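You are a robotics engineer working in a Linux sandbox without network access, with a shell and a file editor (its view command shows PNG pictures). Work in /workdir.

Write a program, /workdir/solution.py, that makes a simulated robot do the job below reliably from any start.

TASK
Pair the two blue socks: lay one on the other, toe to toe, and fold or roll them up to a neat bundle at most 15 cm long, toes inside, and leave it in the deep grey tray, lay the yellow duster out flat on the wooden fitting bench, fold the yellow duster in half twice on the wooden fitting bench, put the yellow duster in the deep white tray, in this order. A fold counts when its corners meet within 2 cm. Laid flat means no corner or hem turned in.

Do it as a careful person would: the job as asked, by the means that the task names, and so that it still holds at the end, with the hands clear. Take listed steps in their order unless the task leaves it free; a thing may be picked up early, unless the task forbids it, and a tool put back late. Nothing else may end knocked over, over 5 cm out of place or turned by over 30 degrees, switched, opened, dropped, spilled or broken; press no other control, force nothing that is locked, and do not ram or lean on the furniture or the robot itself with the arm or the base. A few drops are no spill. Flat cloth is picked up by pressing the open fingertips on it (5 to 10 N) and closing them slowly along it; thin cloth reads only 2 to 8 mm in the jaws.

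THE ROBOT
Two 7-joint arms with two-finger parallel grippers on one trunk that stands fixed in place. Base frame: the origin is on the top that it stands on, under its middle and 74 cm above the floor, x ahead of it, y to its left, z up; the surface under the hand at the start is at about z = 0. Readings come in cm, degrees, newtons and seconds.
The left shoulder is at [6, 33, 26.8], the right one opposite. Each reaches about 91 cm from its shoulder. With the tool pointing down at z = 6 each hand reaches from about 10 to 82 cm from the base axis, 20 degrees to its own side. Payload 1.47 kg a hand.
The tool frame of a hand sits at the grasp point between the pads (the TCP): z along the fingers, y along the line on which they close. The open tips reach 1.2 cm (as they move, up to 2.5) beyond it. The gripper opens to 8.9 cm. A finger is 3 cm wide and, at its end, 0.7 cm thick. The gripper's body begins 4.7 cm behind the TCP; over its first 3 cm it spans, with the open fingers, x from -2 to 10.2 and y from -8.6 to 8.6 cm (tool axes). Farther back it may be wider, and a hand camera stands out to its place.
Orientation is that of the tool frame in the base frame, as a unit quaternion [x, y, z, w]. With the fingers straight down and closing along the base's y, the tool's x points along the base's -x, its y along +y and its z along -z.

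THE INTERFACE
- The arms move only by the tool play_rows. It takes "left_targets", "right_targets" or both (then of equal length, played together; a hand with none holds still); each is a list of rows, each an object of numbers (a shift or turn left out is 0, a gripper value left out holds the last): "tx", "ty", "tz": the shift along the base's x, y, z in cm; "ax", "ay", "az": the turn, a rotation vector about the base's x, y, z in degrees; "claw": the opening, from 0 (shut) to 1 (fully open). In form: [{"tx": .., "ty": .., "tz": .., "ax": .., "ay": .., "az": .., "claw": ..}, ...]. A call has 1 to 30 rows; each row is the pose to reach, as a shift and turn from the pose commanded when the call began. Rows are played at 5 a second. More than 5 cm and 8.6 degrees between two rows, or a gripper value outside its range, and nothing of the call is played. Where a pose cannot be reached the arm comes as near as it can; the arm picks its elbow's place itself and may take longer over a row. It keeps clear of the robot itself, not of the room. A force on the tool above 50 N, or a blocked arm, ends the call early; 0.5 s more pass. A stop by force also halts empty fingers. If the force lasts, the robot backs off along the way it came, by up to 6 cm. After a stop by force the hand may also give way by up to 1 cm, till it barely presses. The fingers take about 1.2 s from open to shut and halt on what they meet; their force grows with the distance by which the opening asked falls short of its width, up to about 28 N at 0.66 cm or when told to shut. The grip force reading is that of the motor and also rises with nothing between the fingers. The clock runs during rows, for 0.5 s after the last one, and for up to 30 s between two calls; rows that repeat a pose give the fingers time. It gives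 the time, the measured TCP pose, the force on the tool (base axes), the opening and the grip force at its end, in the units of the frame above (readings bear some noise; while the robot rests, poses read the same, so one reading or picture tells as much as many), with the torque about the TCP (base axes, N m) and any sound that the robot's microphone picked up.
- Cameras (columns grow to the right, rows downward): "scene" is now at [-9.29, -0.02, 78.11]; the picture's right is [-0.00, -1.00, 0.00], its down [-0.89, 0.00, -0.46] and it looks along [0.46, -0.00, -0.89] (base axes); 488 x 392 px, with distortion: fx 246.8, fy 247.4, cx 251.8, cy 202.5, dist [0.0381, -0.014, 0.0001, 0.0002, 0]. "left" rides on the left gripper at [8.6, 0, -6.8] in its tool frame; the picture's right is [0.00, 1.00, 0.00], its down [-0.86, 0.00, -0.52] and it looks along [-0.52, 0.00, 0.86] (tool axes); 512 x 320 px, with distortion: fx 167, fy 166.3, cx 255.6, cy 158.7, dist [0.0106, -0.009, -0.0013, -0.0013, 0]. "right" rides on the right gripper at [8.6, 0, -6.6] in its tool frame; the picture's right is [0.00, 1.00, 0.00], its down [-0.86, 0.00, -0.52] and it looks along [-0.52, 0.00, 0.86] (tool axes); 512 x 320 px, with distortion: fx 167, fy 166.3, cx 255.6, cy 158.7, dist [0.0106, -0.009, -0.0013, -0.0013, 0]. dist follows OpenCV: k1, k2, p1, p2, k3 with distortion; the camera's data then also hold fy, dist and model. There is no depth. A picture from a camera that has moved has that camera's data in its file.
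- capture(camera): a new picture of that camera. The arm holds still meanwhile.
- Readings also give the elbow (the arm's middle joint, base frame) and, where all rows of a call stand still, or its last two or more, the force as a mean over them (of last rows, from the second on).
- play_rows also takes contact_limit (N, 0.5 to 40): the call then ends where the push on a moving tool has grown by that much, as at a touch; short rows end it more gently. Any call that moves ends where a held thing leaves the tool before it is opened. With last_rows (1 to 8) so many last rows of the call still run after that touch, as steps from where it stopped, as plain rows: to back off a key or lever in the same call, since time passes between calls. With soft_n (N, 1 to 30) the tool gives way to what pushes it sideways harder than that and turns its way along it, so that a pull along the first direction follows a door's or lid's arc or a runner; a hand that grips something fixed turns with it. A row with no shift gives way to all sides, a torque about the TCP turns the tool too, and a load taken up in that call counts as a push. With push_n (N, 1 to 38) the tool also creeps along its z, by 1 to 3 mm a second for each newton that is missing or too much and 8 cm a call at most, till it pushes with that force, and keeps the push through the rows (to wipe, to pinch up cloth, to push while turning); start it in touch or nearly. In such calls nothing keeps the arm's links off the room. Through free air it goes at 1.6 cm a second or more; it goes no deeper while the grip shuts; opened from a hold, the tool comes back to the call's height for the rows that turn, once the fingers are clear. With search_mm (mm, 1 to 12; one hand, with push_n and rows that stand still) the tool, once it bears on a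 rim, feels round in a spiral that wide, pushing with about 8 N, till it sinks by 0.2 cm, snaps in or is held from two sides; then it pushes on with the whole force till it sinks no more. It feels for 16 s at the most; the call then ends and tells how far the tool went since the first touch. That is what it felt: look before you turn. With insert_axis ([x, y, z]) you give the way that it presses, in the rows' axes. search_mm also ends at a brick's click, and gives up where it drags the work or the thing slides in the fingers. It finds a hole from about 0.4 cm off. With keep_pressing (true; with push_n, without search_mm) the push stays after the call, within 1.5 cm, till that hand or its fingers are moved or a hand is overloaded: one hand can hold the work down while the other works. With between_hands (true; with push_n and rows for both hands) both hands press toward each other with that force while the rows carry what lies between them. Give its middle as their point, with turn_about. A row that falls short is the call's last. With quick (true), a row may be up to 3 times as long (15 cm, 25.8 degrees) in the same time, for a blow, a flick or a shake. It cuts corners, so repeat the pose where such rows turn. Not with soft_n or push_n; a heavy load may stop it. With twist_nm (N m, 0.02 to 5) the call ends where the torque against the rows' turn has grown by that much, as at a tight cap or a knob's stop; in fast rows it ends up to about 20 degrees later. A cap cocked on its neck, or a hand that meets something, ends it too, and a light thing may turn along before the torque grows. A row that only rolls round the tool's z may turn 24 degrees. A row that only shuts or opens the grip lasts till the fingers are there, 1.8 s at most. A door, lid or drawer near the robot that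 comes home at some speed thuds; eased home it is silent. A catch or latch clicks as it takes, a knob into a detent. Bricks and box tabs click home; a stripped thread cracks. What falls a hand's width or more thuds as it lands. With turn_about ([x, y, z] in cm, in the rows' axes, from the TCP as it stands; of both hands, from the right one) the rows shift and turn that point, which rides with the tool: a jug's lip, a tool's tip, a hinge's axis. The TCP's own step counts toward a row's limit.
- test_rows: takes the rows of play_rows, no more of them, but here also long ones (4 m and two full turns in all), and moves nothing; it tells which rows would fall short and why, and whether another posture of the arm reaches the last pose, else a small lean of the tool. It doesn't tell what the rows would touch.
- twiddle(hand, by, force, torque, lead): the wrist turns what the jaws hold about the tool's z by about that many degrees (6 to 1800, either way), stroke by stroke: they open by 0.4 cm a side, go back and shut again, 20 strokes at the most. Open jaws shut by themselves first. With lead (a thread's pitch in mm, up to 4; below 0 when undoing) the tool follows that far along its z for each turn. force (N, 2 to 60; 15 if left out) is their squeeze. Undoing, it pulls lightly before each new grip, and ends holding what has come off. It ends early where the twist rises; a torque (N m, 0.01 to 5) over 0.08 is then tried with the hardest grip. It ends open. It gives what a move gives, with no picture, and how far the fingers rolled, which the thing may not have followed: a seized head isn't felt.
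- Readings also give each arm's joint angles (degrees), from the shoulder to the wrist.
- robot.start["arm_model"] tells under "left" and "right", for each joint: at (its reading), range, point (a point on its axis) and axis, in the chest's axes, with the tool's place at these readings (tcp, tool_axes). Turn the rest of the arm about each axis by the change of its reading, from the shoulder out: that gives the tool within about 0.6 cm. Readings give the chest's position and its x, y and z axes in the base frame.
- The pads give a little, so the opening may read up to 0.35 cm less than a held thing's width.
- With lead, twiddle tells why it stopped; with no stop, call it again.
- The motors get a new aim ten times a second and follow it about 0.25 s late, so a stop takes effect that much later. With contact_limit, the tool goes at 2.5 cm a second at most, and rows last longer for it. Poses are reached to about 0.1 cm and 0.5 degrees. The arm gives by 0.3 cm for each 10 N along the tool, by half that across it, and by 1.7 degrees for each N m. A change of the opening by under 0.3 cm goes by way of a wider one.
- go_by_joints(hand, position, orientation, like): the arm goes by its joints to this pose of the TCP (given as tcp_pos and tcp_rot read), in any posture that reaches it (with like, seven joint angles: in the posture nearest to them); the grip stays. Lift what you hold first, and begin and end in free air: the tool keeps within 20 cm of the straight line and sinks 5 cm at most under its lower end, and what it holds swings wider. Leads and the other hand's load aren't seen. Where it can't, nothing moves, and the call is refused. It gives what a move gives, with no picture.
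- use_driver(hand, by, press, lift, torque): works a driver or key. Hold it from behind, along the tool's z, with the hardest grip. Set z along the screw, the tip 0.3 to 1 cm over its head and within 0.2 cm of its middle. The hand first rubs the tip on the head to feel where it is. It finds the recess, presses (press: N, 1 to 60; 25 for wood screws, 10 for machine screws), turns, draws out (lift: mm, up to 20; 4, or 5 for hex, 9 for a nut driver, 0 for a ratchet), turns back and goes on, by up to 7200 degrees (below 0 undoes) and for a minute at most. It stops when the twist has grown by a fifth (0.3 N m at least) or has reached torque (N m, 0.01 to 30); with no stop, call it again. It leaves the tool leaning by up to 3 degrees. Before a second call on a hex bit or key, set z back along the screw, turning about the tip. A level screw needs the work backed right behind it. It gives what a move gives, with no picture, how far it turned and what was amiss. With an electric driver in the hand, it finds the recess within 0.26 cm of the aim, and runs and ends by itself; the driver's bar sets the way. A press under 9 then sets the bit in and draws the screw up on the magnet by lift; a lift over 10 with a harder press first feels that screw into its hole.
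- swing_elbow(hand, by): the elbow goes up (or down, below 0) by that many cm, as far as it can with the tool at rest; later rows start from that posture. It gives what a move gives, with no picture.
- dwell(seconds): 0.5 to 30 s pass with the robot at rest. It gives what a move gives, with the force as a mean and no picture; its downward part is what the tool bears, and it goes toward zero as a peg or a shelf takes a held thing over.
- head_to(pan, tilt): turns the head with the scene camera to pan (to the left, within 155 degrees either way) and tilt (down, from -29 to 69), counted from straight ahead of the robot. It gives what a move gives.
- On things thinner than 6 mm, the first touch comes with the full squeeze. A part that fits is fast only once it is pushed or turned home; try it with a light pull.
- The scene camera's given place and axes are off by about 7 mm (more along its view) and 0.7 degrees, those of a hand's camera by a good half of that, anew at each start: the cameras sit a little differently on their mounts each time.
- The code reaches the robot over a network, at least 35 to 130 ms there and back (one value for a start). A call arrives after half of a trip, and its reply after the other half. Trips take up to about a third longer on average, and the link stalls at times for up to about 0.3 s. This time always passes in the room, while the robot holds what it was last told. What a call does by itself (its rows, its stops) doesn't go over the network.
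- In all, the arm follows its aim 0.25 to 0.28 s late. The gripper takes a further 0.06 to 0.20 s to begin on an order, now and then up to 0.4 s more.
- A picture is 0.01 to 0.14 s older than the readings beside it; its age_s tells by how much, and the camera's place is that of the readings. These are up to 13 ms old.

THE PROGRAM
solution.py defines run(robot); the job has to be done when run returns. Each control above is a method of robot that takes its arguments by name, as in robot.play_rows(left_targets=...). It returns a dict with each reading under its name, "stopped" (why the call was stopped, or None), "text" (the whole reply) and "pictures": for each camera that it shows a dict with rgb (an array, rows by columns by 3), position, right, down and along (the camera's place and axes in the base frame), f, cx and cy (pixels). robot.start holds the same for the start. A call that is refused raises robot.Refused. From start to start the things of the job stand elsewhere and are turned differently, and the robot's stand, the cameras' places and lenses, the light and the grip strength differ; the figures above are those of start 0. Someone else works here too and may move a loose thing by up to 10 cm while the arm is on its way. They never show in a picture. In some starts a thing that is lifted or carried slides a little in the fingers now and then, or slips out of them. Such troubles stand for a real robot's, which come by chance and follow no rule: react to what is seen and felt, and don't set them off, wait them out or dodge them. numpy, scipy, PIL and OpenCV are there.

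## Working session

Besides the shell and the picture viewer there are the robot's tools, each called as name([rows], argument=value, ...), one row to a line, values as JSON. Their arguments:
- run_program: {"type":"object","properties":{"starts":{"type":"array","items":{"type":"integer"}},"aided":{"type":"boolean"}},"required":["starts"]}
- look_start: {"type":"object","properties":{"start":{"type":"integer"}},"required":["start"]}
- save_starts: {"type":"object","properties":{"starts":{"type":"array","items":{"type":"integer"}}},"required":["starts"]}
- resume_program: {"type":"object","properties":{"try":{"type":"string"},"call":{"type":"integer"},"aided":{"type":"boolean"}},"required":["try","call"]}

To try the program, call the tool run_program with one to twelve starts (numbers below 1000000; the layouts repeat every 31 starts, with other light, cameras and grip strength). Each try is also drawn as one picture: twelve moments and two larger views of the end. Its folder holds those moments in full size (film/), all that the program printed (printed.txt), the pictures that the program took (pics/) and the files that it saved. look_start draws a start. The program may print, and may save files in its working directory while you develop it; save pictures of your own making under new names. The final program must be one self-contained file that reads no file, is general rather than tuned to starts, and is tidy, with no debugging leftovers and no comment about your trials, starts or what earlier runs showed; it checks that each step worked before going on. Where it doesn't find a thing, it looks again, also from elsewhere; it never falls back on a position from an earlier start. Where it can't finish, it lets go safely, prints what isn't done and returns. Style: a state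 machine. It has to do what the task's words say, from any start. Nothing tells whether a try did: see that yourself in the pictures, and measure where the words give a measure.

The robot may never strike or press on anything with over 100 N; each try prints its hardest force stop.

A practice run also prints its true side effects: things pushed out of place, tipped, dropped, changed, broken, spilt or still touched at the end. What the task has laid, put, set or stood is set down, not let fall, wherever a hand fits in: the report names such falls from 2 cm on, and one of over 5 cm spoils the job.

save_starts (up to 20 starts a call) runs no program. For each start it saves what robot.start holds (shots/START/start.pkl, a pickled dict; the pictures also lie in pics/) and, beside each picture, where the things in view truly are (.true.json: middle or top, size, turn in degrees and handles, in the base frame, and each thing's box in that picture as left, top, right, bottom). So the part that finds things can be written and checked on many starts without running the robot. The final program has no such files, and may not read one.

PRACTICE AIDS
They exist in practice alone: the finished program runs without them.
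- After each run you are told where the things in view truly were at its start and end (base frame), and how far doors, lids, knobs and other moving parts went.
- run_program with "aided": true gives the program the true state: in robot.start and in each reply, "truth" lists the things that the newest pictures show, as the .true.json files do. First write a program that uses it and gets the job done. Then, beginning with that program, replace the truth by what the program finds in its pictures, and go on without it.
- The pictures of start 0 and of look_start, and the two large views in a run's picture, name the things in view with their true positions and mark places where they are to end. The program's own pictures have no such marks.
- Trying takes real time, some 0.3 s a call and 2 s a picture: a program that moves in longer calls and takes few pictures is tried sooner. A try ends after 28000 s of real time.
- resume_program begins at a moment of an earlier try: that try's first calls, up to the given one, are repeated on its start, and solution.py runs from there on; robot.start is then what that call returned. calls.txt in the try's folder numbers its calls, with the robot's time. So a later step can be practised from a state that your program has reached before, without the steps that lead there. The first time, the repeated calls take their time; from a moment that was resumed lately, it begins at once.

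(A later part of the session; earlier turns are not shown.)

```bash
cd /workdir; cat src/e_job.py src/z_run.py
```

```text
# --------------------------------------------------------------------------------------------
# The job
# --------------------------------------------------------------------------------------------

PANS = (-70.0, 70.0, 0.0)
COLOUR = {"socks": is_blue, "duster": is_yellow}
BUNDLE_LENGTH = 15.0
FLAT_AREA = 760.0           # the least that the duster covers when nothing of it is turned in
PEEL_INSET, PEEL_PRESS, PEEL_HEIGHT = 2.8, 0.25, 24.0
FRESH_STARTS = 3            # how often a badly folded duster is opened again
ATTEMPTS = {"survey": 3, "draw_sock": 5, "lay_out_sock": 4, "stack_socks": 4, "fold_toes": 3, "fold_heels": 3, "stow_socks": 4,
            "drag_duster": 14, "spread_duster": 12, "fold_in_half": 6, "fold_in_quarter": 6, "stow_duster": 6, "peel_duster": 10}
SETBACKS = 15
STEPS = ("pairing the socks", "folding the socks to a bundle", "leaving the bundle in the grey tray", "laying the duster out flat",
         "folding the duster in half", "folding it in half again", "putting it in the white tray")


class Job:
    """The state machine. Each state returns the next one. The states that act are followed by an
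    inspection, which judges from a new picture how far the work has really come."""

    def __init__(self, robot):
        self.arms = Arms(robot)
        self.room = None
        self.inspection = self.survey
        self.done = 0           # how many of the steps have been seen to be done
        self.flaws = []         # what was left short of what is asked
        self.places = {}        # the box round each cloth where it is expected
        self.shapes = []        # the patches of the cloth that was looked at last
        self.sock_area = self.sock_length = None
        self.stack = None
        self.leg = None         # direction from the socks' heels to their cuffs
        self.sites = self.spread = None
        self.doubtful = []      # where the corners were let go by which it has just been laid out
        self.corners = []       # of the duster, to take it by
        self.halving = None
        self.least_score = -5.0     # of a plan for its folds; below that it is laid out elsewhere
        self.folds = []         # the direction in which each of its folds went
        self.areas = []         # that it covered after each attempt to open it
        self.fresh_starts = 0

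    # Finding things ---------------------------------------------------------------------------

    def patches(self, view, name, around, half=45.0):
        return [shape for shape in cloth_in(view, COLOUR[name], around, half=half) if self.room.bench.distance(shape.centre) < 3.0]

    def find(self, name):
        """The patches of a cloth, all of it in view of a hand's camera."""
        place = self.places[name]
        for _ in range(4):
            shapes = self.patches(self.arms.look(replace(place, size=place.size + 5.0)), name, place.centre)
            if not shapes:
                place = self.search(name)
                continue
            outline = np.vstack([shape.outline for shape in shapes])
            place = self.places[name] = Box.around(outline)
            if all(shape.whole for shape in shapes):
                return shapes
            cut = np.vstack([shape.outline[shape.unseen] for shape in shapes])
            place = Box.around(np.vstack([outline, cut + 8.0 * direction(cut - place.centre)]))
        raise Setback(f"no clear view of the {name}")

    def search(self, name, views=()):
        """Roughly where a cloth is: from the head's pictures, else from a hand that goes over the bench."""
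        bench = self.room.bench
        if not views:
            self.arms.travel({})
            views = [self.arms.scene(pan) for pan in PANS]
        tiles = (self.arms.look(Box(bench.centre + unit(bench.angle) * along, bench.angle, np.array([30.0, 50.0])))
                 for along in (45.0, -45.0, 15.0, -15.0))
        for group in chain([views], ([tile] for tile in tiles)):
            outlines = [shape.outline for view in group for shape in self.patches(view, name, bench.centre, 80.0)]
            if outlines:
                return Box.around(np.vstack(outlines))
        raise Setback(f"the {name} cannot be found")

    def find_trays(self, views=()):
        """Looks at the places where the bench has not been seen bare until both trays are found."""
        found, grid = [], Grid(self.room.bench.centre, 80.0, 1.0)
        unseen = Room(self.room.bench).free(grid.points) > 0
        reachable = np.max([self.room.margin(hand, Pose(grid.points, 1.0, heading(grid.points - SHOULDER[hand][:2]),
                                                        direction(grid.points - SHOULDER[hand][:2]) * lean))
                            for hand in HANDS for lean in (-25.0, 0.0, 25.0)], axis=0) > 0
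        for _ in range(10):
            for view in views:
                surfaces = Surfaces(view, grid, 0.0)
                unseen &= ~ndimage.binary_opening(surfaces.wood | surfaces.cloth)
            spot = grid.points.reshape(-1, 2)[(ndimage.distance_transform_edt(unseen) * np.where(reachable, 1.0, 0.3)).argmax()]
            views = [self.arms.look(Box(spot, 0.0, np.full(2, TRAY_SIDE)))]
            unseen &= norm(grid.points - spot) > 3.0
            for whiteness, tray in trays_in(views[0], self.room.bench, spot):
                if norm(tray.centre - spot) < 16.0 and all(norm(tray.centre - known.centre) > 12.0 for _, known in found):
                    found.append((whiteness, tray))
                    unseen &= tray.distance(grid.points) > 1.0
            if len(found) >= 2:
                found.sort(key=lambda entry: entry[0])
                self.room.trays = {"grey": found[0][1], "white": found[-1][1]}
                return
        raise Setback("the trays cannot be found")

    def find_tray(self, name):
        """Looks at a tray again, which someone may have moved."""
        for _ in range(3):
            old = self.room.trays[name]
            view = self.arms.look(replace(old, size=old.size + 4.0))
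            trays = [tray for whiteness, tray in trays_in(view, self.room.bench, old.centre)
                     if norm(tray.centre - old.centre) < 14.0 and whiteness * (1 if name == "white" else -1) > -1.0]
            if not trays:
                self.find_trays()
                continue
            tray = self.room.trays[name] = min(trays, key=lambda tray: norm(tray.centre - old.centre))
            if norm(tray.centre - old.centre) < 3.0:
                return tray
        raise Setback(f"no clear view of the {name} tray")

    def in_tray(self, name):
        return self.find_tray(name).distance(self.shapes[0].outline).max() < 0.8

    # Handling ---------------------------------------------------------------------------------

    def sight(self, name, shape, poses, spots, opening):
        """Brings the hands over poses; returns by how much a close look corrects a spot of the outline for each."""
        self.arms.travel(poses, {hand: opening for hand in poses})
        shifts = {hand: shift_since(shape, self.arms.picture(hand), COLOUR[name], spots[hand]) for hand in poses}
        if any(shift is None for shift in shifts.values()):
            raise Setback(f"the {name} moved")
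        return shifts

    def sight_targets(self, poses, spots, opening):
        """The same for the spots on which a fold is to land, which stay as they are if the hands cannot get over them."""
        with suppress(NoWay):
            return self.sight("duster", self.shapes[0], poses, spots, opening)
        return {hand: np.zeros(2) for hand in poses}

    def sight_corner(self, hand, turn, corner):
        """The same for one corner of the folded duster. Its layers may stand up, so the camera is brought right over it."""
        turns = turn + np.arange(-90.0, 91.0, 15.0)
        poses = Pose(corner - unit(turns) * CAMERA_IN_TOOL[0], CLEAR, turns)
        pose = poses.at(np.argmax(np.minimum(self.room.margin(hand, poses, alone=True), 0.5) - np.abs(turns - turn) / 200))
        return self.sight_targets({hand: pose}, {hand: corner}, HALVED.opening)[hand]

    def reach_for(self, name, shape, grips, opening):
        """Brings the hands over their grips; returns the grips as corrected by a close look."""
        shifts = self.sight(name, shape, grips, {hand: grip.xy for hand, grip in grips.items()}, opening)
        return {hand: grip.shifted(shifts[hand]) for hand, grip in grips.items()}

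    def take(self, name, shape, grips, opening, top=1.0, press=PRESS):
        grips = self.reach_for(name, shape, grips, opening)
        self.arms.pinch(grips, top, press)
        return grips

    def take_edge(self, name, flap, hand, grip, inward):
        self.arms.scoop(self.reach_for(name, self.shapes[0], {hand: grip}, flap.opening), inward, flap)

    def trail(self, hand, path):
        """Takes a pinched sock along a hanging path and lets it go."""
        for part, step in ((path[:4], 3.5), (path[4:5], 2.0), (path[5:], 2.5)):
            self.arms.glide({hand: part}, step)
            self.arms.check_hold([hand])
        self.arms.let_go([hand], TOE_JAWS)

    def carry_over(self, hand, flap, goal):
        self.arms.glide({hand: fold_path(self.arms.pose(hand), goal, flap.height, flap.lean)}, 2.0)
        self.arms.check_hold([hand])

    def fold_socks(self, flap, edge, inward, place):
        """Takes the socks by an edge and lays it over to a place."""
        _, hand, grip, goal = plan_flap(self.room, flap, edge, inward, place)
        self.take_edge("socks", flap, hand, grip, inward)
        self.carry_over(hand, flap, goal)
        self.arms.open_from(hand, inward, flap.jaws)
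        pose = self.arms.pose(hand)
        back = -pose.axes()[2] * 4.0
        self.arms.glide({hand: [pose.shifted(back[:2], back[2]), replace(pose.shifted(back[:2], 9.0), lean=np.zeros(2))]}, 2.0)

    def stow(self, name, flap, inward, tray_name):
        """Takes a folded cloth by an edge and lays it in a tray; returns the angle by which it was turned."""
        size, tray = self.shapes[0].extent(inward), self.room.trays[tray_name]
        hanging = flap.hanging(size[0])
        _, hand, grip, side = plan_stow(self.room, flap, self.shapes[0].end(-inward), inward, tray_scores(self.room, tray, flap, size))
        self.take_edge(name, flap, hand, grip, inward)
        upright = replace(self.arms.pose(hand), lean=np.zeros(2))
        lifted, over_rims = replace(upright.shifted(inward * 0.7 * (hanging - 3.0)), z=hanging + 3.5), hanging + TRAY_HEIGHT + 4.0
        self.arms.glide({hand: [upright.shifted(inward * 0.3, 2.0), lifted, replace(lifted, z=over_rims)]}, 1.5)
        for _ in range(3):
            _, place, lying = plan_place(self.room, hand, tray, flap, size, side)
            path = lay_path(place, lying, hanging)
            self.arms.travel({hand: replace(path[0], z=over_rims)})
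            self.arms.check_hold([hand])
            if not tray_gone(self.arms.picture(hand), tray):
                self.places[name] = tray
                self.arms.glide({hand: path}, 1.2)
                self.arms.glide({hand: [place.shifted(lying * flap.slack)]}, 0.5)
                self.arms.open_from(hand, lying, flap.jaws)
                self.arms.glide({hand: [self.arms.pose(hand).shifted(up=up) for up in (4.0, 10.0)]}, 2.0)
                return heading(lying) - heading(inward)
            tray = self.find_tray(tray_name)
        raise Setback(f"the {tray_name} tray is not where it was seen")

    def put_down(self):
        """Sets whatever the hands hold down on the bench, and lets go."""
        shut = [hand for hand in HANDS if self.arms.holds(hand)]
        holding = [hand for hand in shut if self.arms.width(hand) > EMPTY]
        with suppress(Setback):
            if len(holding) == 1 and self.arms.pose(holding[0]).z > CLEAR:
                pose = self.arms.pose(holding[0])
                self.arms.travel({holding[0]: plan_rest(self.room, holding[0], pose.xy, pose.z)})
        with suppress(Setback):
            if holding:
                self.arms.feel({hand: self.room.within_reach(hand, replace(self.arms.pose(hand), z=1.5)) for hand in holding}, 0.5, 4.0)
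        with suppress(Setback):
            if shut:
                self.arms.let_go(shut, 4.5)

    # States: the survey and the socks ---------------------------------------------------------

    def survey(self):
        views = [self.arms.scene(pan) for pan in PANS]
        bench = bench_in(views)
        if bench is None:
            raise Setback("the bench cannot be found")
        self.room = self.arms.room = Room(bench)
        for view in views:
            view.balance(bench)
        self.arms.travel({})
        self.places = {name: self.search(name, views) for name in COLOUR}
        self.find_trays(views)
        return self.inspect_socks

    def inspect_socks(self):
        self.inspection = self.inspect_socks
        self.shapes = self.find("socks")
        singles = (self.shapes if len(self.shapes) > 1 else self.shapes[0].cut_at_notches())[:2]
        area, length = sum(shape.area for shape in self.shapes), self.shapes[0].box.size[0]
        if self.stack is None:
            self.sock_area, self.sock_length = area / 2, max(single.box.size[0] for single in singles)
        if len(self.shapes) > 1 or area > 1.25 * self.sock_area or length > self.sock_length + 3.0:
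            self.done = 0
            if len(singles) < 2 or any(single.area < 0.8 * self.sock_area or single.box.size[0] < 0.85 * self.sock_length for single in singles):
                return self.lay_out_sock
            self.stack = plan_stack(self.room, [Sock(single) for single in singles])
            return self.draw_sock if self.stack.cramped(self.room) else self.stack_socks
        self.done = 1
        if length > 0.8 * self.sock_length:
            return self.fold_toes
        stowed = length < TRAY_SIDE and self.in_tray("grey")
        if length > BUNDLE_LENGTH + 2.0 and not stowed:
            return self.fold_heels
        self.done = 2
        if not stowed:
            return self.stow_socks
        if length > BUNDLE_LENGTH + 0.5:
            self.flaws.append(f"the socks' bundle is {length:.0f} cm long")
        self.done = 3
        return self.inspect_duster

    def draw_sock(self):
        """Draws a sock's toe away from a tray, so that the hand fits in."""
        sock, lean, other = self.stack.cramped(self.room)[0]
        hand, grip, shift = plan_draw(self.room, sock, lean, other)
        grip = self.take("socks", sock.shape, {hand: grip}, TOE_JAWS)[hand]
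        self.arms.glide({hand: [grip.shifted(up=1.5), grip.shifted(shift, 1.5), grip.shifted(shift, 0.8)]}, 1.2)
        self.arms.let_go([hand], TOE_JAWS + 1.0)
        return self.inspect_socks

    def lay_out_sock(self):
        """Takes a sock that lies crumpled or askew by its farthest end, and lays it out beside the other again."""
        if self.stack is None:
            raise Setback("the two socks cannot be told apart")
        distance = self.stack.lower.shape.distance
        shape = max(self.shapes, key=lambda shape: distance(shape.outline).max())
        end = shape.outline[distance(shape.outline).argmax()]
        inward = direction(shape.points[norm(shape.points - end) < 7.0].mean(axis=0) - end)
        hand, grip, path = plan_lay_out(self.room, end, inward, self.stack.upper)
        self.take("socks", shape, {hand: grip}, TOE_JAWS, 2.5)
        self.places["socks"] = Box.around(np.vstack([self.stack.upper.shape.outline, self.stack.lower.shape.outline]))
        self.trail(hand, path)
        return self.inspect_socks

    def stack_socks(self):
        plan = self.stack
        grip = self.take("socks", plan.upper.shape, {plan.hand: plan.grip}, TOE_JAWS)[plan.hand]
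        self.leg = plan.lower.leg
        self.trail(plan.hand, plan.path(grip))
        self.places["socks"] = plan.lower.shape.box
        return self.inspect_socks

    def fold_toes(self):
        pair = Sock(self.shapes[0], self.leg)
        self.leg = pair.leg
        place = pair.cuff - pair.leg * TOES_SHORT + left_of(pair.leg) * pair.heel_side * TOES_ASIDE
        inward = direction(place - pair.toe)
        self.fold_socks(TOES, pair.toe, inward, place)
        self.places["socks"] = Box((pair.bend + pair.cuff) / 2, heading(pair.leg), np.array([24.0, 12.0]))
        return self.inspect_socks

    def fold_heels(self):
        shape = self.shapes[0]
        leg = self.leg = unit(wrap(shape.box.angle, heading(self.leg), 180.0))
        self.fold_socks(HEELS, shape.end(-leg), leg, shape.end(leg))
        return self.inspect_socks

    def stow_socks(self):
        self.leg = turned(self.leg, self.stow("socks", BUNDLE, self.leg, "grey"))
        return self.inspect_socks

    # States: the duster -----------------------------------------------------------------------

    def inspect_duster(self):
        self.inspection = self.inspect_duster
        self.shapes = self.find("duster")
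        shape = self.shapes[0]
        self.corners = square_corners(shape)
        if self.corners and shape.area > FLAT_AREA and shape.box.size[1] > 0.9 * shape.box.size[0]:
            self.done, self.folds, self.areas = 4, [], []
            score, self.halving = plan_halving(self.room, [corner.xy for corner in self.corners])
            if score > self.least_score:
                return self.fold_in_half
            self.least_score -= 5.0
        stowed = shape.area < TRAY_SIDE ** 2 and self.in_tray("white") if len(self.folds) == 2 else False
        if len(self.folds) == 2 and self.fold_counts(shape, 1):
            self.folds.pop()
        if self.folds and (self.fold_counts(shape, len(self.folds)) or self.accept(shape)):
            self.done = 4 + len(self.folds) + stowed
            return None if stowed else self.stow_duster if len(self.folds) == 2 else self.fold_in_quarter
        self.done = 3
        self.corners = shape.corners()
        self.areas.append(shape.area)
        stuck = len(self.areas) > 3 and max(self.areas[-3:]) < 1.05 * max(self.areas[:-3])
        if self.folds or stuck or self.room.trays["white"].distance(shape.centre) < 0:
            return self.peel_duster
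        self.sites = self.sites or Sites(self.room)
        self.spread = plan_spread(self.room, self.sites, shape, self.corners, self.doubtful)
        return self.spread_duster if self.spread else self.drag_duster

    def fold_counts(self, shape, folds):
        """Whether the duster's outline is that of so many good folds, whose bulge and skew add a little to it."""
        over = unit(wrap(shape.box.angle, heading(self.folds[0]), 90.0))
        expected = self.halving.half.size[::-1] / [1, folds] + [0.5 * folds, 1.5]
        return np.abs(shape.extent(over) - expected).max() < 1.5 and shape.area > 0.86 * shape.box.size.prod()

    def accept(self, shape):
        """When no fresh start is left, a fold that is out is noted and kept."""
        if self.fresh_starts < FRESH_STARTS or shape.area > 2.6 * self.halving.half.size.prod() / 2 ** len(self.folds):
            return False
        self.flaws.append("the duster's corners may be more than 2 cm apart")
        return True

    def peel_duster(self):
        """Opens a doubled duster: lifts its top layer alone, from a little inside a corner."""
        shape = self.shapes[0]
        corners = [corner for corner in self.corners if all((corner.xy - shape.centre) @ over > 0 for over in self.folds)] or self.corners
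        self.fresh_starts += bool(self.folds)
        self.folds, self.areas = [], []
        self.pull([replace(corner, xy=corner.xy + corner.inward * PEEL_INSET) for corner in corners], 4.0, PEEL_PRESS, PEEL_HEIGHT)
        return self.inspect_duster

    def drag_duster(self):
        """Pulls the duster along by a corner, which opens it and shows its other corners."""
        self.pull(self.corners, 2.0, PRESS, 6.0)
        return self.inspect_duster

    def pull(self, corners, top, press, height):
        plans = [(plan_drag(self.room, corner), corner) for corner in corners]
        _, hand, grip, end = best((score + 8 * corner.quality() - 8 * (corner.quality() < 0.02), *plan) for (score, *plan), corner in plans)
        grip = self.take("duster", self.shapes[0], {hand: grip}, CORNER_JAWS, top, press)[hand]
        length, way = norm(end.xy - grip.xy), direction(end.xy - grip.xy)
        self.doubtful = []
        self.places["duster"] = Box(end.xy - 14.0 * way, heading(way), np.array([34.0, 26.0]))
        pull = [replace(end, xy=grip.xy + way * along, z=height) for along in (10.0, max(length - 0.8 * height, 11.0))]
        self.arms.glide({hand: [grip.shifted(up=height / 2), *pull, end]}, 3.5)
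        self.arms.let_go([hand], CORNER_JAWS + 0.5)

    def spread_duster(self):
        """Holds the duster up by two corners, draws its hem taut and trails it onto the bench."""
        plan = self.spread
        grips = self.take("duster", self.shapes[0], plan.grips, CORNER_JAWS, 1.5)
        self.places["duster"] = Box(plan.centre, heading(plan.ahead), np.full(2, SIDE))
        self.arms.glide(plan.carry(grips), 3.5)
        self.arms.check_hold(HANDS)
        self.arms.feel({hand: self.room.within_reach(hand, pose) for hand, pose in plan.hanging(SIDE + 4.0).items()}, 0.2, 2.5)
        gap = norm(self.arms.pose("left").xy - self.arms.pose("right").xy) - 0.4
        self.arms.glide({hand: [pose] for hand, pose in plan.hanging(gap).items()}, 2.5)
        self.arms.glide(plan.lay(gap), 2.5)
        self.doubtful = [pose.xy for pose in self.arms.poses().values()]
        self.arms.let_go(HANDS, CORNER_JAWS + 0.5)
        return self.inspect_duster

    def fold_in_half(self):
        shape, plan = self.shapes[0], self.halving
        above = {hand: replace(grip, xy=plan.goals[hand]) for hand, grip in plan.grips.items()}
        shifts = self.sight_targets(above, plan.targets, FLAT.opening)
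        self.arms.scoop(self.reach_for("duster", shape, plan.grips, FLAT.opening), plan.over, FLAT)
        self.folds, self.places["duster"] = [plan.over], plan.half
        paths = {hand: fold_path(self.arms.pose(hand), plan.goals[hand] + shifts[hand], FLAT.height) for hand in HANDS}
        slack = {hand: -0.3 * SIGN[hand] * unit(plan.half.angle) for hand in HANDS}
        self.arms.glide({hand: [pose.shifted(slack[hand]) for pose in path[:-1]] + path[-1:] for hand, path in paths.items()}, 2.5)
        self.arms.let_go(HANDS, FLAT.jaws)
        return self.inspect_duster

    def fold_in_quarter(self):
        """Takes both layers by the middle of an end, and aims so that the loose corners there land on the other two."""
        shape, (hem, depth) = self.shapes[0], self.halving.half.size
        over = unit(wrap(shape.box.angle, heading(self.halving.second), 180.0))
        over = direction(np.subtract(*(shape.tip(end, square_to(over, self.folds[0])) for end in (over, -over))))
        hems = square_to(over, self.folds[0])
        target, source = (shape.tip(end, hems) for end in (over, -over))
        aside, swerve = -hems * (depth / 2 + 1.0), SWERVE[bool(2 * depth > hem)] @ [over, hems]
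        _, hand, grip, goal = plan_flap(self.room, HALVED, source + aside, over, target + aside + swerve)
        shifts = [self.sight_corner(hand, grip.turn, corner) for corner in (target, source)]
        shift = self.sight("duster", shape, {hand: grip}, {hand: source}, HALVED.opening)[hand]
        self.arms.scoop({hand: grip.shifted(over * (shift @ over) + hems * (shifts[1] @ hems))}, over, HALVED)
        self.folds = [hems, over]
        self.places["duster"] = Box(shape.centre + 7.0 * over, shape.box.angle, np.full(2, SIDE / 2))
        self.carry_over(hand, HALVED, goal + shifts[0])
        self.arms.unroll(hand, over)
        return self.inspect_duster

    def stow_duster(self):
        """Takes it by its four corners, which cannot shift in the jaws."""
        inward = -unit(wrap(self.shapes[0].box.angle + 45.0, heading(sum(self.folds)), 90.0))
        angle = self.stow("duster", QUARTERED, inward, "white")
        self.folds = [turned(over, angle) for over in self.folds]
        return self.inspect_duster


def run(robot):
    job = Job(robot)
    state, attempts, setbacks = job.survey, Counter(), []
    while state:
        name = state.__name__
        attempts[name] += 1
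        if attempts[name] > ATTEMPTS.get(name, np.inf) or len(setbacks) > SETBACKS:
            print(f"Giving up at {name}." + (f" Last setback: {setbacks[-1]}." if setbacks else ""))
            break
        try:
            state = state()
            job.arms.leeway = 0.0
        except (Setback, ValueError) as setback:
            setbacks.append(setback)
            if isinstance(setback, NoWay) and state == job.inspection:
                job.arms.leeway = min(job.arms.leeway + 1.0, 3.0)
            job.put_down()
            state = job.inspection
    undone = [*STEPS[job.done:], *dict.fromkeys(job.flaws)]
    print("Not done: " + "; ".join(undone) + "." if undone else "The job is done.")
```

```bash
cd /workdir; cat src/d_plans.py
```

```text
# --------------------------------------------------------------------------------------------
# Plans for the duster
# --------------------------------------------------------------------------------------------

SIDE = 30.0                 # room to allow for the laid-out duster
RUN_UP = 5.0                # how far its hem is dragged when it is laid
HANG = 30.0                 # height at which it is held up
CRUMPLED = 330.0            # while it covers less than this, its outline tells little
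CORNER_JAWS = 4.0           # opening for a pinch at a corner
SIDE_IN = 1.2               # how far from the hem beside it a corner is pinched
SKEW = 1.25                 # by which the first fold is laid askew, since the outer layer needs more length in the second
SPRING_BACK = 0.7           # by which the first fold falls short when its crease runs along the duster's longer side
TWIST = 0.35                # by which the hand on the side that it is laid toward goes further, and the other less far
SWERVE = {True: np.array([0.0, 0.25]), False: np.array([0.3, 0.6])}    # aim of the second fold, onward and toward the hems,
                                                                        # by whether its crease runs along the longer side
SCOOP_ROOM = 5.2            # how far a hem has to be from a tray to be taken
RIM_ROOM = 0.5              # how far the gripper is to stay from a tray's walls


@dataclass
class Flap:
    """How layers of cloth are taken by their edge and let go again."""
    bite: float             # from the edge to the finger that presses on them
    top: float              # the most that they may stand over the bench
    press: float            # how far they are pressed down
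    thickness: float        # in the shut jaws
    short: float = 0.0      # how far short of the edge's place the jaws stop
    height: float = 2.0     # of the fingertips when they let go
    lean: float = 0.0       # of the fingers then, back toward the crease
    jaws: float = 4.0       # the opening that lets go
    sink: float = 0.3       # by which the finger outside them is lower than the place where they were felt
    overhang: float = 0.5   # how far outside them it starts
    tilt: float = 22.0      # the most that the jaws tilt to keep that finger down
    askew: float = 0.0      # the angle between the way that the jaws close and the cloth's sides
    slack: float = 0.0      # by which the jaws go back toward layers that they have trailed, so that these lie loose

    @property
    def opening(self):
        return self.bite + self.overhang

    def hanging(self, length):
        """How far something of a length hangs down from the jaws."""
        return length - self.bite + 1.0

    def grip(self, hand, edge, inward, side):
        return unwound(hand, Pose(edge + inward * (self.bite - self.overhang) / 2, 0.0, heading(inward) + side))


FLAT = Flap(bite=4.5, top=1.0, press=0.3, thickness=0.6, short=4.25, height=1.8, jaws=4.5, overhang=0.8)
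HALVED = Flap(bite=6.5, top=1.5, press=0.45, thickness=1.1, short=6.95, height=3.2, overhang=1.3)
QUARTERED = Flap(bite=7.0, top=3.6, press=0.4, thickness=1.4, height=2.4, jaws=6.0, sink=0.2, overhang=0.9, askew=45.0, slack=1.2)
TOES = Flap(bite=4.0, top=1.8, press=0.3, thickness=0.6, short=4.0, height=2.0, lean=30.0)
HEELS = Flap(bite=5.5, top=3.0, press=0.35, thickness=1.0, short=3.5, height=3.0, lean=20.0, sink=0.35)
BUNDLE = Flap(bite=8.0, top=4.0, press=0.5, thickness=1.8, height=2.2, sink=0.5)


def corner_grip(corner, toward, turn_side):
    """The pinch at a corner that closes across the hem which leads most nearly toward a heading."""
    hem = max((turned(corner.inward, a) for a in (-45, 45)), key=lambda leg: leg @ toward)
    close = np.sqrt(2) * corner.inward - hem
    return Pose(corner.xy + close * (CORNER_JAWS / 2 - 0.5) + hem * SIDE_IN, 0.0, heading(hem * turn_side))


def path_score(room, hand, grip, path):
    """How well one arm can pinch and then follow a path: zero at best."""
    return 3 * min(room.margin(hand, grip, alone=True) - 1.0, 0.0) + room.ease_of({hand: grip}, {hand: path})


def upright_margin(room, hand, xy, axis):
    """The margin for pinching at points with the camera one way or the other along an axis."""
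    return np.max([room.margin(hand, unwound(hand, Pose(xy, 0.0, heading(axis * side)))) for side in (-1, 1)], axis=0)


def carry_margin(room, hand, xy, z, axis):
    """The same for carrying, where the hand may lean at a small cost."""
    leans = [room.leaning(hand, unwound(hand, Pose(xy, z, heading(axis * side)))) for side in (-1, 1)]
    return np.max([np.minimum(margin, 1.0) - norm(lean) / 60 for lean, margin in leans], axis=0)


def pair_score(room, stages):
    """How well both arms can take the poses of a two-handed move. The first poses are pinches."""
    scores = []
    for number, poses in enumerate(stages):
        if number == 0:
            scores += [3 * np.minimum(room.margin(hand, pose), 1.0) - 3 for hand, pose in poses.items()]
        else:
            leans = {hand: room.leaning(hand, pose) for hand, pose in poses.items()}
            scores += [3 * np.minimum(margin, 0.0) - norm(lean) / 30 for lean, margin in leans.values()]
            poses = {hand: replace(pose, lean=leans[hand][0]) for hand, pose in poses.items()}
        scores.append(np.minimum(room.apart(poses) - 3.0, 0.0))
    return np.min(np.broadcast_arrays(*scores), axis=0)


class Sites:
    """Places where both hands can lay the duster out and fold it, with a score for each."""

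    def __init__(self, room, keep=500):
        x, y, angle = (v.ravel() for v in np.meshgrid(np.arange(10.0, 75.0, 2.0), np.arange(-45.0, 60.0, 2.0), np.arange(0.0, 360.0, 7.5)))
        centre, ahead = np.stack([x, y], -1), unit(angle)
        across = left_of(ahead) * np.sign(ahead[:, :1])
        use = (across[:, 1] > 0.45) & (room.free(centre) > SIDE / 2)
        centre, ahead, across = centre[use], ahead[use], across[use]
        rim = [(a, b) for a in np.linspace(-SIDE / 2 - RUN_UP / 2, SIDE / 2, 7) for b in np.linspace(-SIDE / 2, SIDE / 2, 7)]
        clear = np.min([room.free(centre + ahead * a + across * b) for a, b in rim], axis=0)
        use = clear > 1.0
        centre, ahead, across, clear = centre[use], ahead[use], across[use], clear[use]

        def both(margin, along, *z):
            return np.min([margin(room, hand, centre + ahead * along + across * SIGN[hand] * (SIDE / 2 - SIDE_IN), *z, across)
                           for hand in HANDS], axis=0)

        def scoop_room(end):
            first, second = ([room.off_trays(centre + (ahead * along + across * side) * SIDE / 2) for side in (-aside, aside)]
                             for along, aside in ((end, 0.9), (-end / 2, 1.0)))
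            return np.minimum(np.min(first, axis=0), np.max(second, axis=0)) - SCOOP_ROOM

        pinch = [both(upright_margin, end * (SIDE / 2 - 1.5)) for end in (1, -1)]
        reach = [both(carry_margin, end * (SIDE / 2 - 2.0), 1.0) for end in (1, -1)]
        lay = np.minimum(both(carry_margin, -SIDE / 2 - RUN_UP, HANG), reach[0])
        fold = np.maximum(np.min([pinch[0], reach[1], scoop_room(1)], axis=0), np.min([pinch[1], reach[0], scoop_room(-1)], axis=0))
        score = (3 * lay + 3 * np.minimum(fold, 1.0) + np.clip(pinch, -3.0, 2.5).sum(axis=0) / 2
                 + 0.7 * np.minimum(clear, 6.0) + 2 * across[:, 1])
        best = np.concatenate([np.nonzero(way)[0][np.argsort(-score[way])[:keep // 2]] for way in (ahead[:, 0] > 0, ahead[:, 0] <= 0)])
        self.centre, self.ahead, self.across = centre[best], ahead[best], across[best]
        score = score[best] + self.folding_scores(room, score[best])
        self.score = score - score.max(initial=-np.inf)

    def folding_scores(self, room, promise):
        """How well the folds can be made at each site. They are planned for the most promising ones, each of which stands for those near it."""
        scores, nearest = np.zeros(len(promise)), np.full(len(promise), np.inf)
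        for _ in range(min(len(promise), 24)):
            i = np.argmax(promise + 10 * np.minimum(nearest, 3.5))
            apart = norm(self.centre - self.centre[i]) + 12 * norm(self.ahead - self.ahead[i])
            square = Box(self.centre[i], heading(self.ahead[i]), np.full(2, SIDE - 1.5))
            scores[apart < nearest] = min(plan_halving(room, square.corners())[0] + 1.0, 0.0)
            nearest = np.minimum(nearest, apart)
        return scores


@dataclass
class Spread:
    """How to take the duster by two corners and lay it out."""
    grips: dict
    turns: dict
    centre: np.ndarray
    ahead: np.ndarray
    across: np.ndarray
    height: float = HANG    # at which it is carried there

    def held(self, along, z, gap):
        return {hand: Pose(self.centre + self.ahead * along + self.across * SIGN[hand] * gap / 2, z, self.turns[hand]) for hand in HANDS}

    def hanging(self, gap):
        return self.held(-SIDE / 2 - RUN_UP, HANG, gap)

    def carry(self, grips):
        """The paths from the pinches to where the duster hangs."""
        hem = grips["left"].xy - grips["right"].xy
        gap, swing = norm(hem) - 1.0, wrap(heading(self.across) - heading(hem))
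        hang, paths = self.hanging(gap), {hand: [] for hand in HANDS}
        for share, z in ((0.0, 3.0), (0.4, min(self.height, HANG - 5.0)), (0.7, self.height), (1.0, self.height), (1.0, HANG)):
            poses = {hand: grips[hand].toward(hang[hand], share) for hand in HANDS}
            middle = (poses["left"].xy + poses["right"].xy) / 2
            for hand in HANDS:
                paths[hand].append(Pose(middle + unit(heading(hem) + share * swing) * SIGN[hand] * gap / 2, z, poses[hand].turn))
        return paths

    def lay(self, gap):
        """The paths that trail the hanging duster onto the bench."""
        start, end = -SIDE / 2 - RUN_UP, SIDE / 2 - 1.5
        steps = ((start + 3.0, HANG - 4.5), (end - 17.0, 17.0), (end - 3.0, 3.5), (end, 0.9))
        return {hand: [self.held(along, z, gap)[hand] for along, z in steps] for hand in HANDS}

    def ease(self, room):
        carry, lay, taut = self.carry(self.grips), self.lay(SIDE - 3.0), self.hanging(SIDE - 1.0)
        return room.ease_of(self.grips, {hand: [*carry[hand], taut[hand], *lay[hand]] for hand in HANDS}) - (HANG - self.height) / 10


def spreads(room, sites, corners, body, trust):
    """The most promising ways to lay the duster out by the corner for each hand, each as its rough score, the
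    part of it that does not depend on the arms' reach, and the plan. body is the side on which most of it lies."""
    hem = direction(corners["left"].xy - corners["right"].xy)
    swing = wrap(heading(sites.across) - heading(hem))
    flipped = body * cross(sites.across, sites.ahead) > 0
    for sides in ((-1, -1), (1, -1), (1, 1), (-1, 1)):
        grips = {hand: unwound(hand, corner_grip(corners[hand], -SIGN[hand] * hem, side)) for hand, side in zip(HANDS, sides)}
        pinch = pair_score(room, [grips])
        if pinch < -4 or min(room.off_rims(grip, CORNER_JAWS) for grip in grips.values()) < 0:
            continue
        turns = {hand: wrap(heading(sites.across), grips[hand].turn + swing, 180.0) for hand in HANDS}
        ways = Spread(grips, turns, sites.centre, sites.ahead, sites.across)
        hang = ways.hanging(norm(grips["left"].xy - grips["right"].xy) - 1.0)
        halfway = {hand: replace(grips[hand].toward(hang[hand], 0.4), z=CLEAR) for hand in HANDS}
        merit = pinch + sites.score + trust - 4.0 * flipped - np.abs(swing) / 90 - norm(hang["left"].xy - grips["left"].xy) / 60
        score = merit + 2 * pair_score(room, [grips, halfway, hang, ways.held(SIDE / 2 - 1.5, 1.0, SIDE - 2 * SIDE_IN)])
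        for i in np.argsort(-score)[:4]:
            yield score[i], merit[i], Spread(grips, {hand: turns[hand][i] for hand in HANDS}, sites.centre[i], sites.ahead[i], sites.across[i])


def plan_spread(room, sites, shape, corners, doubtful):
    """The best way to lay the duster out by two corners; None if there is none. At best they are two of its own
    that share a hem, but one of its own with any other opens it further. Corners near the doubtful points have been tried."""
    ways = []
    for left, right in permutations(corners, 2):
        hem, qualities = left.xy - right.xy, (left.quality(), right.quality())
        body = np.sign(cross(hem, shape.centre - left.xy))
        beyond = np.max(-body * cross(direction(hem), shape.outline - left.xy))
        fit = min(qualities) > 0.2 or max(qualities) > 0.4 and shape.area > CRUMPLED
        if fit and 19 < norm(hem) < 33 and direction(hem)[1] > 0.1 and beyond < 7.0:
            runs = (left.legs[1], right.legs[0]) if body < 0 else (left.legs[0], right.legs[1])
            trust = (8 * np.prod(qualities) + 3 * max(qualities) + 3 * min(min(runs) / norm(hem), 1.0) - max(beyond - 2.0, 0.0)
                     - 2 * sum(norm(corner.xy - xy) < 4.0 for corner in (left, right) for xy in doubtful))
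            ways += spreads(room, sites, {"left": left, "right": right}, body, trust)
    plans = []
    for _, merit, plan in sorted(ways, key=lambda way: -way[0])[:8]:
        for height in (HANG, 22.0, 15.0):
            ease = replace(plan, height=height).ease(room)
            if ease > -3.5 and merit > -9.0:
                plans.append((merit + 2 * ease, replace(plan, height=height)))
                break
    return best(plans)[1] if plans else None


def fold_path(grip, goal, end_height, end_lean=0.0):
    """The arc along which a pinched hem is carried over to a goal."""
    way = goal - grip.xy
    return [Pose(grip.xy + way * share, max(rise * norm(way), end_height + lift), grip.turn,
                 grip.lean * (1 - share) - direction(way) * end_lean * share)
            for share, rise, lift in ((0.03, 0.0, 1.5), (0.25, 0.28, 0.0), (0.5, 0.38, 0.0), (0.75, 0.28, 0.0), (0.95, 0.0, 2.0), (1.0, 0.0, 0.0))]


@dataclass
class Halving:
    """How both hands carry a hem over, and which way the second fold is to go after that."""
    over: np.ndarray
    second: np.ndarray
    grips: dict
    goals: dict
    targets: dict           # the corners on which the hem is to land
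    half: Box


def plan_halving(room, corners):
    """The best way to make the first fold, with its score, which includes the second fold and the way to the tray."""
    plans, scores = [], tray_scores(room, room.trays["white"], QUARTERED, np.full(2, SIDE * 2 / 3))
    scores = {way: score - max(scores.values()) for way, score in scores.items()}
    for i, order in product(range(4), (1, -1)):
        sources = dict(zip(HANDS, (corners[i], corners[(i + 1) % 4])[::order]))
        targets = dict(zip(HANDS, (corners[i - 1], corners[(i + 2) % 4])[::order]))
        hem, way = sources["left"] - sources["right"], sum(targets[hand] - sources[hand] for hand in HANDS) / 2
        over, inside = direction(way), {hand: -SIGN[hand] * direction(hem) * SIDE_IN for hand in HANDS}
        if direction(hem)[1] < 0.2:
            continue
        half = Box(sum(targets.values()) / 2 - way / 4, heading(hem), np.array([norm(hem), norm(way) / 2]))
        onward, second = best((plan_flap(room, HALVED, half.centre - along / 2, direction(along), half.centre + along / 2)[0]
                               + plan_stow(room, QUARTERED, half.centre + along / 2 + way / 4, -direction(along + way), scores)[0] / 2,
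                               direction(along)) for along in (hem, -hem))
        short = FLAT.short - SPRING_BACK * (norm(hem) > norm(way))
        goals = {hand: targets[hand] + inside[hand] - over * (short + TWIST * np.sign(inside[hand] @ second)) + second * SKEW for hand in HANDS}
        for sides in product((-90, 90), repeat=2):
            grips = {hand: FLAT.grip(hand, sources[hand] + inside[hand], over, side) for hand, side in zip(HANDS, sides)}
            paths = {hand: fold_path(grips[hand], goals[hand], FLAT.height) for hand in HANDS}
            rims = min(room.off_rims(grip, FLAT.opening) for grip in grips.values())
            score = pair_score(room, [grips] + [{hand: paths[hand][k] for hand in HANDS} for k in (2, -1)])
            plans.append((score + onward + 10 * min(rims - RIM_ROOM, 0.0), Halving(over, second, grips, goals, targets, half)))
    return best(plans)


def plan_flap(room, flap, edge, inward, place):
    """The best way to carry an edge over to a place: its score, the hand, the grip and the goal."""
    plans, goal = [], place - direction(place - edge) * flap.short
    for hand, side in product(HANDS, (-90, 90)):
        grip = flap.grip(hand, edge, inward, side)
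        rims = room.off_rims(replace(grip, lean=inward * 8.0), flap.opening)
        score = path_score(room, hand, grip, fold_path(grip, goal, flap.height, flap.lean)) + 10 * min(rims - RIM_ROOM, 0.0)
        plans.append((score - abs(grip.roll(hand)) / 300, hand, grip, goal))
    return best(plans)


def plan_drag(room, corner):
    """The best way to pull the duster along by a corner, so that it opens and comes to lie where
    both hands reach it: its score, the hand, the pinch and the pose at which the pull ends."""
    ends = Grid((40.0, 10.0), 48.0, 4.0).points.reshape(-1, 2)
    ends = ends[(room.free(ends) > 5.0) & (norm(ends - corner.xy) > 20.0)]
    length, way = norm(ends - corner.xy), direction(ends - corner.xy)
    leftward = way[:, 1:] > 0
    tails = (ends - 24.0 * way + aside * left_of(way) for aside in (-14.0, 0.0, 14.0))
    reach = np.mean([np.min([upright_margin(room, "left", np.where(leftward, ends, tail), way),
                             upright_margin(room, "right", np.where(leftward, tail, ends), way), np.full(len(ends), 3.0)], axis=0)
                     for tail in tails], axis=0)
    lying = np.min([room.free(ends - way * back) - width for back, width in ((0, 6), (8, 10), (16, 14), (24, 14))], axis=0)
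    passing = np.min([room.off_obstacles(ends - way * length[:, None] * share) for share in np.linspace(0, 0.8, 9)], axis=0)
    score = (1.5 * reach + 0.6 * np.minimum(lying, 0.0) + 0.3 * np.minimum(passing - 12.0, 0.0)
             - 1.5 * (way @ corner.inward) + 2 * np.abs(way[:, 1]) - np.abs(length - 38.0) / 12)
    plans = []
    for hand in HANDS:
        for leg, side in ((45, 1), (45, -1), (-45, 1), (-45, -1)):
            grip = unwound(hand, corner_grip(corner, turned(corner.inward, leg), side))
            end = Pose(ends, 1.0, grip.turn + wrap(heading(-way) - heading(corner.inward)))
            margins = [room.leaning(hand, replace(end, z=z), alone=True)[1] for z in (1.0, CLEAR)]
            at_grip = min(room.margin(hand, grip, alone=True), room.off_rims(grip, CORNER_JAWS), 0.5)
            total = score + 8 * (at_grip + np.minimum(np.min(margins, axis=0), 0.5))
            plans.append((total.max() - abs(grip.roll(hand)) / 300, hand, grip, end.at(total.argmax())))
    return best(plans)


# --------------------------------------------------------------------------------------------
# Plans for the socks and the trays
# --------------------------------------------------------------------------------------------

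TOE_GRIP = (3.9, 2.7)       # back from the toe and toward the sole: the sock hangs straight from there
TOE_JAWS = 3.0
TOE_SHRINK = 0.6            # by which the pinch leaves a toe shorter
TOES_SHORT = 6.0            # how far short of the cuffs the toes are laid
TOES_ASIDE = 2.0            # and how far toward the heels' side


def hanging_path(grip, rise, place, lay):
    """Peels a sock off the bench along one heading, and lays it down along another with its held end at a place."""
    up = [(1, 4, 5), (9, 12, 15), (22, 25, 30), (32, 37, 45)]
    down = [(35, 37, 45), (35, 35.5, 45), (20, 21.5, 35), (7, 8.5, 25), (0, 1.2, 20)]
    return [Pose(start.xy + unit(way) * along, z, start.turn, unit(way) * lean)
            for start, way, steps in ((grip, rise, up), (place, lay, down)) for along, z, lean in steps]


@dataclass
class Stack:
    """How one hand lays the upper sock on the lower."""
    hand: str
    grip: Pose
    upper: Sock
    lower: Sock

    def path(self, grip):
        upper, lower = self.upper, self.lower
        place = Pose(lower.on_foot(*TOE_GRIP) + lower.foot * TOE_SHRINK, 0.0, grip.turn + wrap(heading(lower.chord) - heading(upper.chord)))
        return hanging_path(grip, heading(upper.chord), place, heading(lower.chord))

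    def cramped(self, room):
        """The socks whose toes lie too near a tray, each with the hand's lean there and the other sock."""
        ends = ((self.lower, 20.0, self.upper), (self.upper, 0.0, self.lower))
        return [(sock, lean, other) for sock, lean, other in ends if toe_room(room, sock, lean) < RIM_ROOM]


def plan_stack(room, socks):
    """The best way to lay one sock on the other."""
    plans = []
    for hand, side, (upper, lower) in product(HANDS, (-90, 90), (socks, socks[::-1])):
        plan = Stack(hand, unwound(hand, Pose(upper.on_foot(*TOE_GRIP), 0.0, heading(upper.chord) + side)), upper, lower)
        score = path_score(room, hand, plan.grip, plan.path(plan.grip)) + min(room.free(lower.shape.outline).min(), 6.0) / 2
        plans.append((score - abs(plan.grip.roll(hand)) / 300, plan))
    return best(plans)[1]


def plan_lay_out(room, end, inward, sock):
    """The best way to take a sock by an end and lay it out where it lay before: the hand, the pinch and the path."""
    plans = []
    for hand, side in product(HANDS, (-90, 90)):
        grip = unwound(hand, Pose(end + inward * 2.5, 0.0, heading(inward) + side))
        place = Pose(sock.on_foot(*TOE_GRIP), 0.0, grip.turn + wrap(heading(sock.chord) - heading(inward)))
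        path = hanging_path(grip, heading(inward), place, heading(sock.chord))
        plans.append((path_score(room, hand, grip, path) + 10 * min(room.off_rims(grip, TOE_JAWS), 0.0), hand, grip, path))
    return best(plans)[1:]


def toe_room(room, sock, lean, shift=np.zeros(2)):
    """How far the gripper is from the trays when it holds a sock's toe on the bench."""
    return room.off_rims(Pose(sock.on_foot(*TOE_GRIP) + shift, 0.0, heading(sock.chord) + 90, sock.chord * lean), TOE_JAWS)


def plan_draw(room, sock, lean, other):
    """The best way to draw a sock along by its cuff till its toe has room: the hand, the pinch and the shift."""
    shifts = (np.arange(2.0, 12.0)[:, None, None] * unit(heading(sock.chord) + np.arange(-30.0, 31.0, 5.0))).reshape(-1, 2)
    outlines = sock.shape.outline[::5] + shifts[:, None]
    score = (5 * np.minimum(toe_room(room, sock, lean, shifts - 0.5 * direction(shifts)), RIM_ROOM + 0.2) - norm(shifts) / 5
             + np.minimum(room.free(outlines).min(axis=1), 0.5) - np.abs(cross(sock.chord, shifts)) / 3
             + 2 * np.minimum(other.shape.distance(outlines).min(axis=1), 0.8))
    plans = []
    for hand in HANDS:
        xy = sock.cuff - sock.leg * 2.5
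        grip = room.within_reach(hand, Pose(xy, 0.0, heading(xy - SHOULDER[hand][:2])))
        total = score + 3 * np.minimum(room.leaning(hand, grip.shifted(shifts, 1.0), alone=True)[1], 0.0) + path_score(room, hand, grip, [grip])
        plans.append((total.max(), hand, grip, shifts[total.argmax()]))
    return best(plans)[1:]


def lay_path(place, inward, hanging):
    """Lowers what hangs from the jaws and draws it back, so that it comes to lie along inward from a place in a tray."""
    steps = ((hanging - 1.2, max(hanging + 2.5, 10.0)), (hanging - 1.2, hanging + 1.1), (max(hanging - 4.8, 0.4 * hanging), hanging - 0.8))
    return [*(replace(place, xy=place.xy + inward * ahead, z=z) for ahead, z in steps), place]


def plan_place(room, hand, tray, flap, size, side):
    """The best way to lay something that is held by an edge square in a tray: its score, the pose at which it
    is let go, and the way that it lies from there. size is its extent from that edge on, and across that."""
    slack = np.maximum((TRAY_SIDE - size * np.cos(np.radians(flap.askew))) / 2 - 1.5, 0.0)
    along, across, angle, tilt = (v.ravel() for v in np.meshgrid(*(np.linspace(-1, 1, 5) * most for most in slack),
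                                                                 tray.angle + flap.askew + np.arange(4) * 90.0, np.arange(-20.0, 21.0, 5.0)))
    inward, turn = unit(angle), angle + side
    xy = tray.centre + inward * (along + flap.bite - (size[0] + flap.thickness) / 2)[:, None] + left_of(inward) * across[:, None]
    poses = unwound(hand, Pose(xy, flap.height, turn, unit(turn) * tilt[:, None]))
    *way_in, _ = lay_path(poses, inward, flap.hanging(size[0]))
    margin = np.min([room.margin(hand, pose, alone=True) for pose in (*way_in, poses, replace(poses, z=CLEAR))], axis=0)
    rims = room.off_rims(poses.shifted(-inward * (flap.jaws - flap.thickness) / 2), flap.jaws)
    score = (3 * np.minimum(margin - 0.5, 0.0) + 5 * np.minimum(rims - RIM_ROOM, 0.0) - np.abs(tilt) / 10 - np.hypot(along + 0.8, across) / 3
             - np.abs(poses.roll(hand)) / 300)
    return score.max(), poses.at(score.argmax()), inward[score.argmax()]


def tray_scores(room, tray, flap, size):
    """How well each hand, with its camera to either side, can lay something in a tray."""
    return {(hand, side): plan_place(room, hand, tray, flap, size, side)[0] for hand, side in product(HANDS, (-90, 90))}


def plan_stow(room, flap, edge, inward, scores):
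    """The best way to take something by an edge to the tray that has these scores: its score, the hand, the grip and the camera's side."""
    plans = []
    for (hand, side), score in scores.items():
        grip = flap.grip(hand, edge, inward, side)
        rims = room.off_rims(replace(grip, lean=inward * 12.0), flap.opening)
        score += path_score(room, hand, grip, [grip.shifted(up=CLEAR)]) + 10 * min(rims - RIM_ROOM, 0.0)
        plans.append((score - abs(grip.roll(hand)) / 300, hand, grip, side))
    return best(plans)


def plan_rest(room, hand, near, z):
    """The pose at a height over the clear place near a point on which a hand can best set cloth down."""
    xy = Grid(near, 60.0, 3.0).points.reshape(-1, 2)
    poses = Pose(xy, 1.0, heading(xy - SHOULDER[hand][:2]))
    margin = np.minimum(room.margin(hand, poses, alone=True), room.leaning(hand, replace(poses, z=z), alone=True)[1])
    return replace(poses.at(np.argmax(np.minimum(room.free(xy), 14.0) + 5 * np.minimum(margin, 0.5) - norm(xy - near) / 10)), z=z)
```

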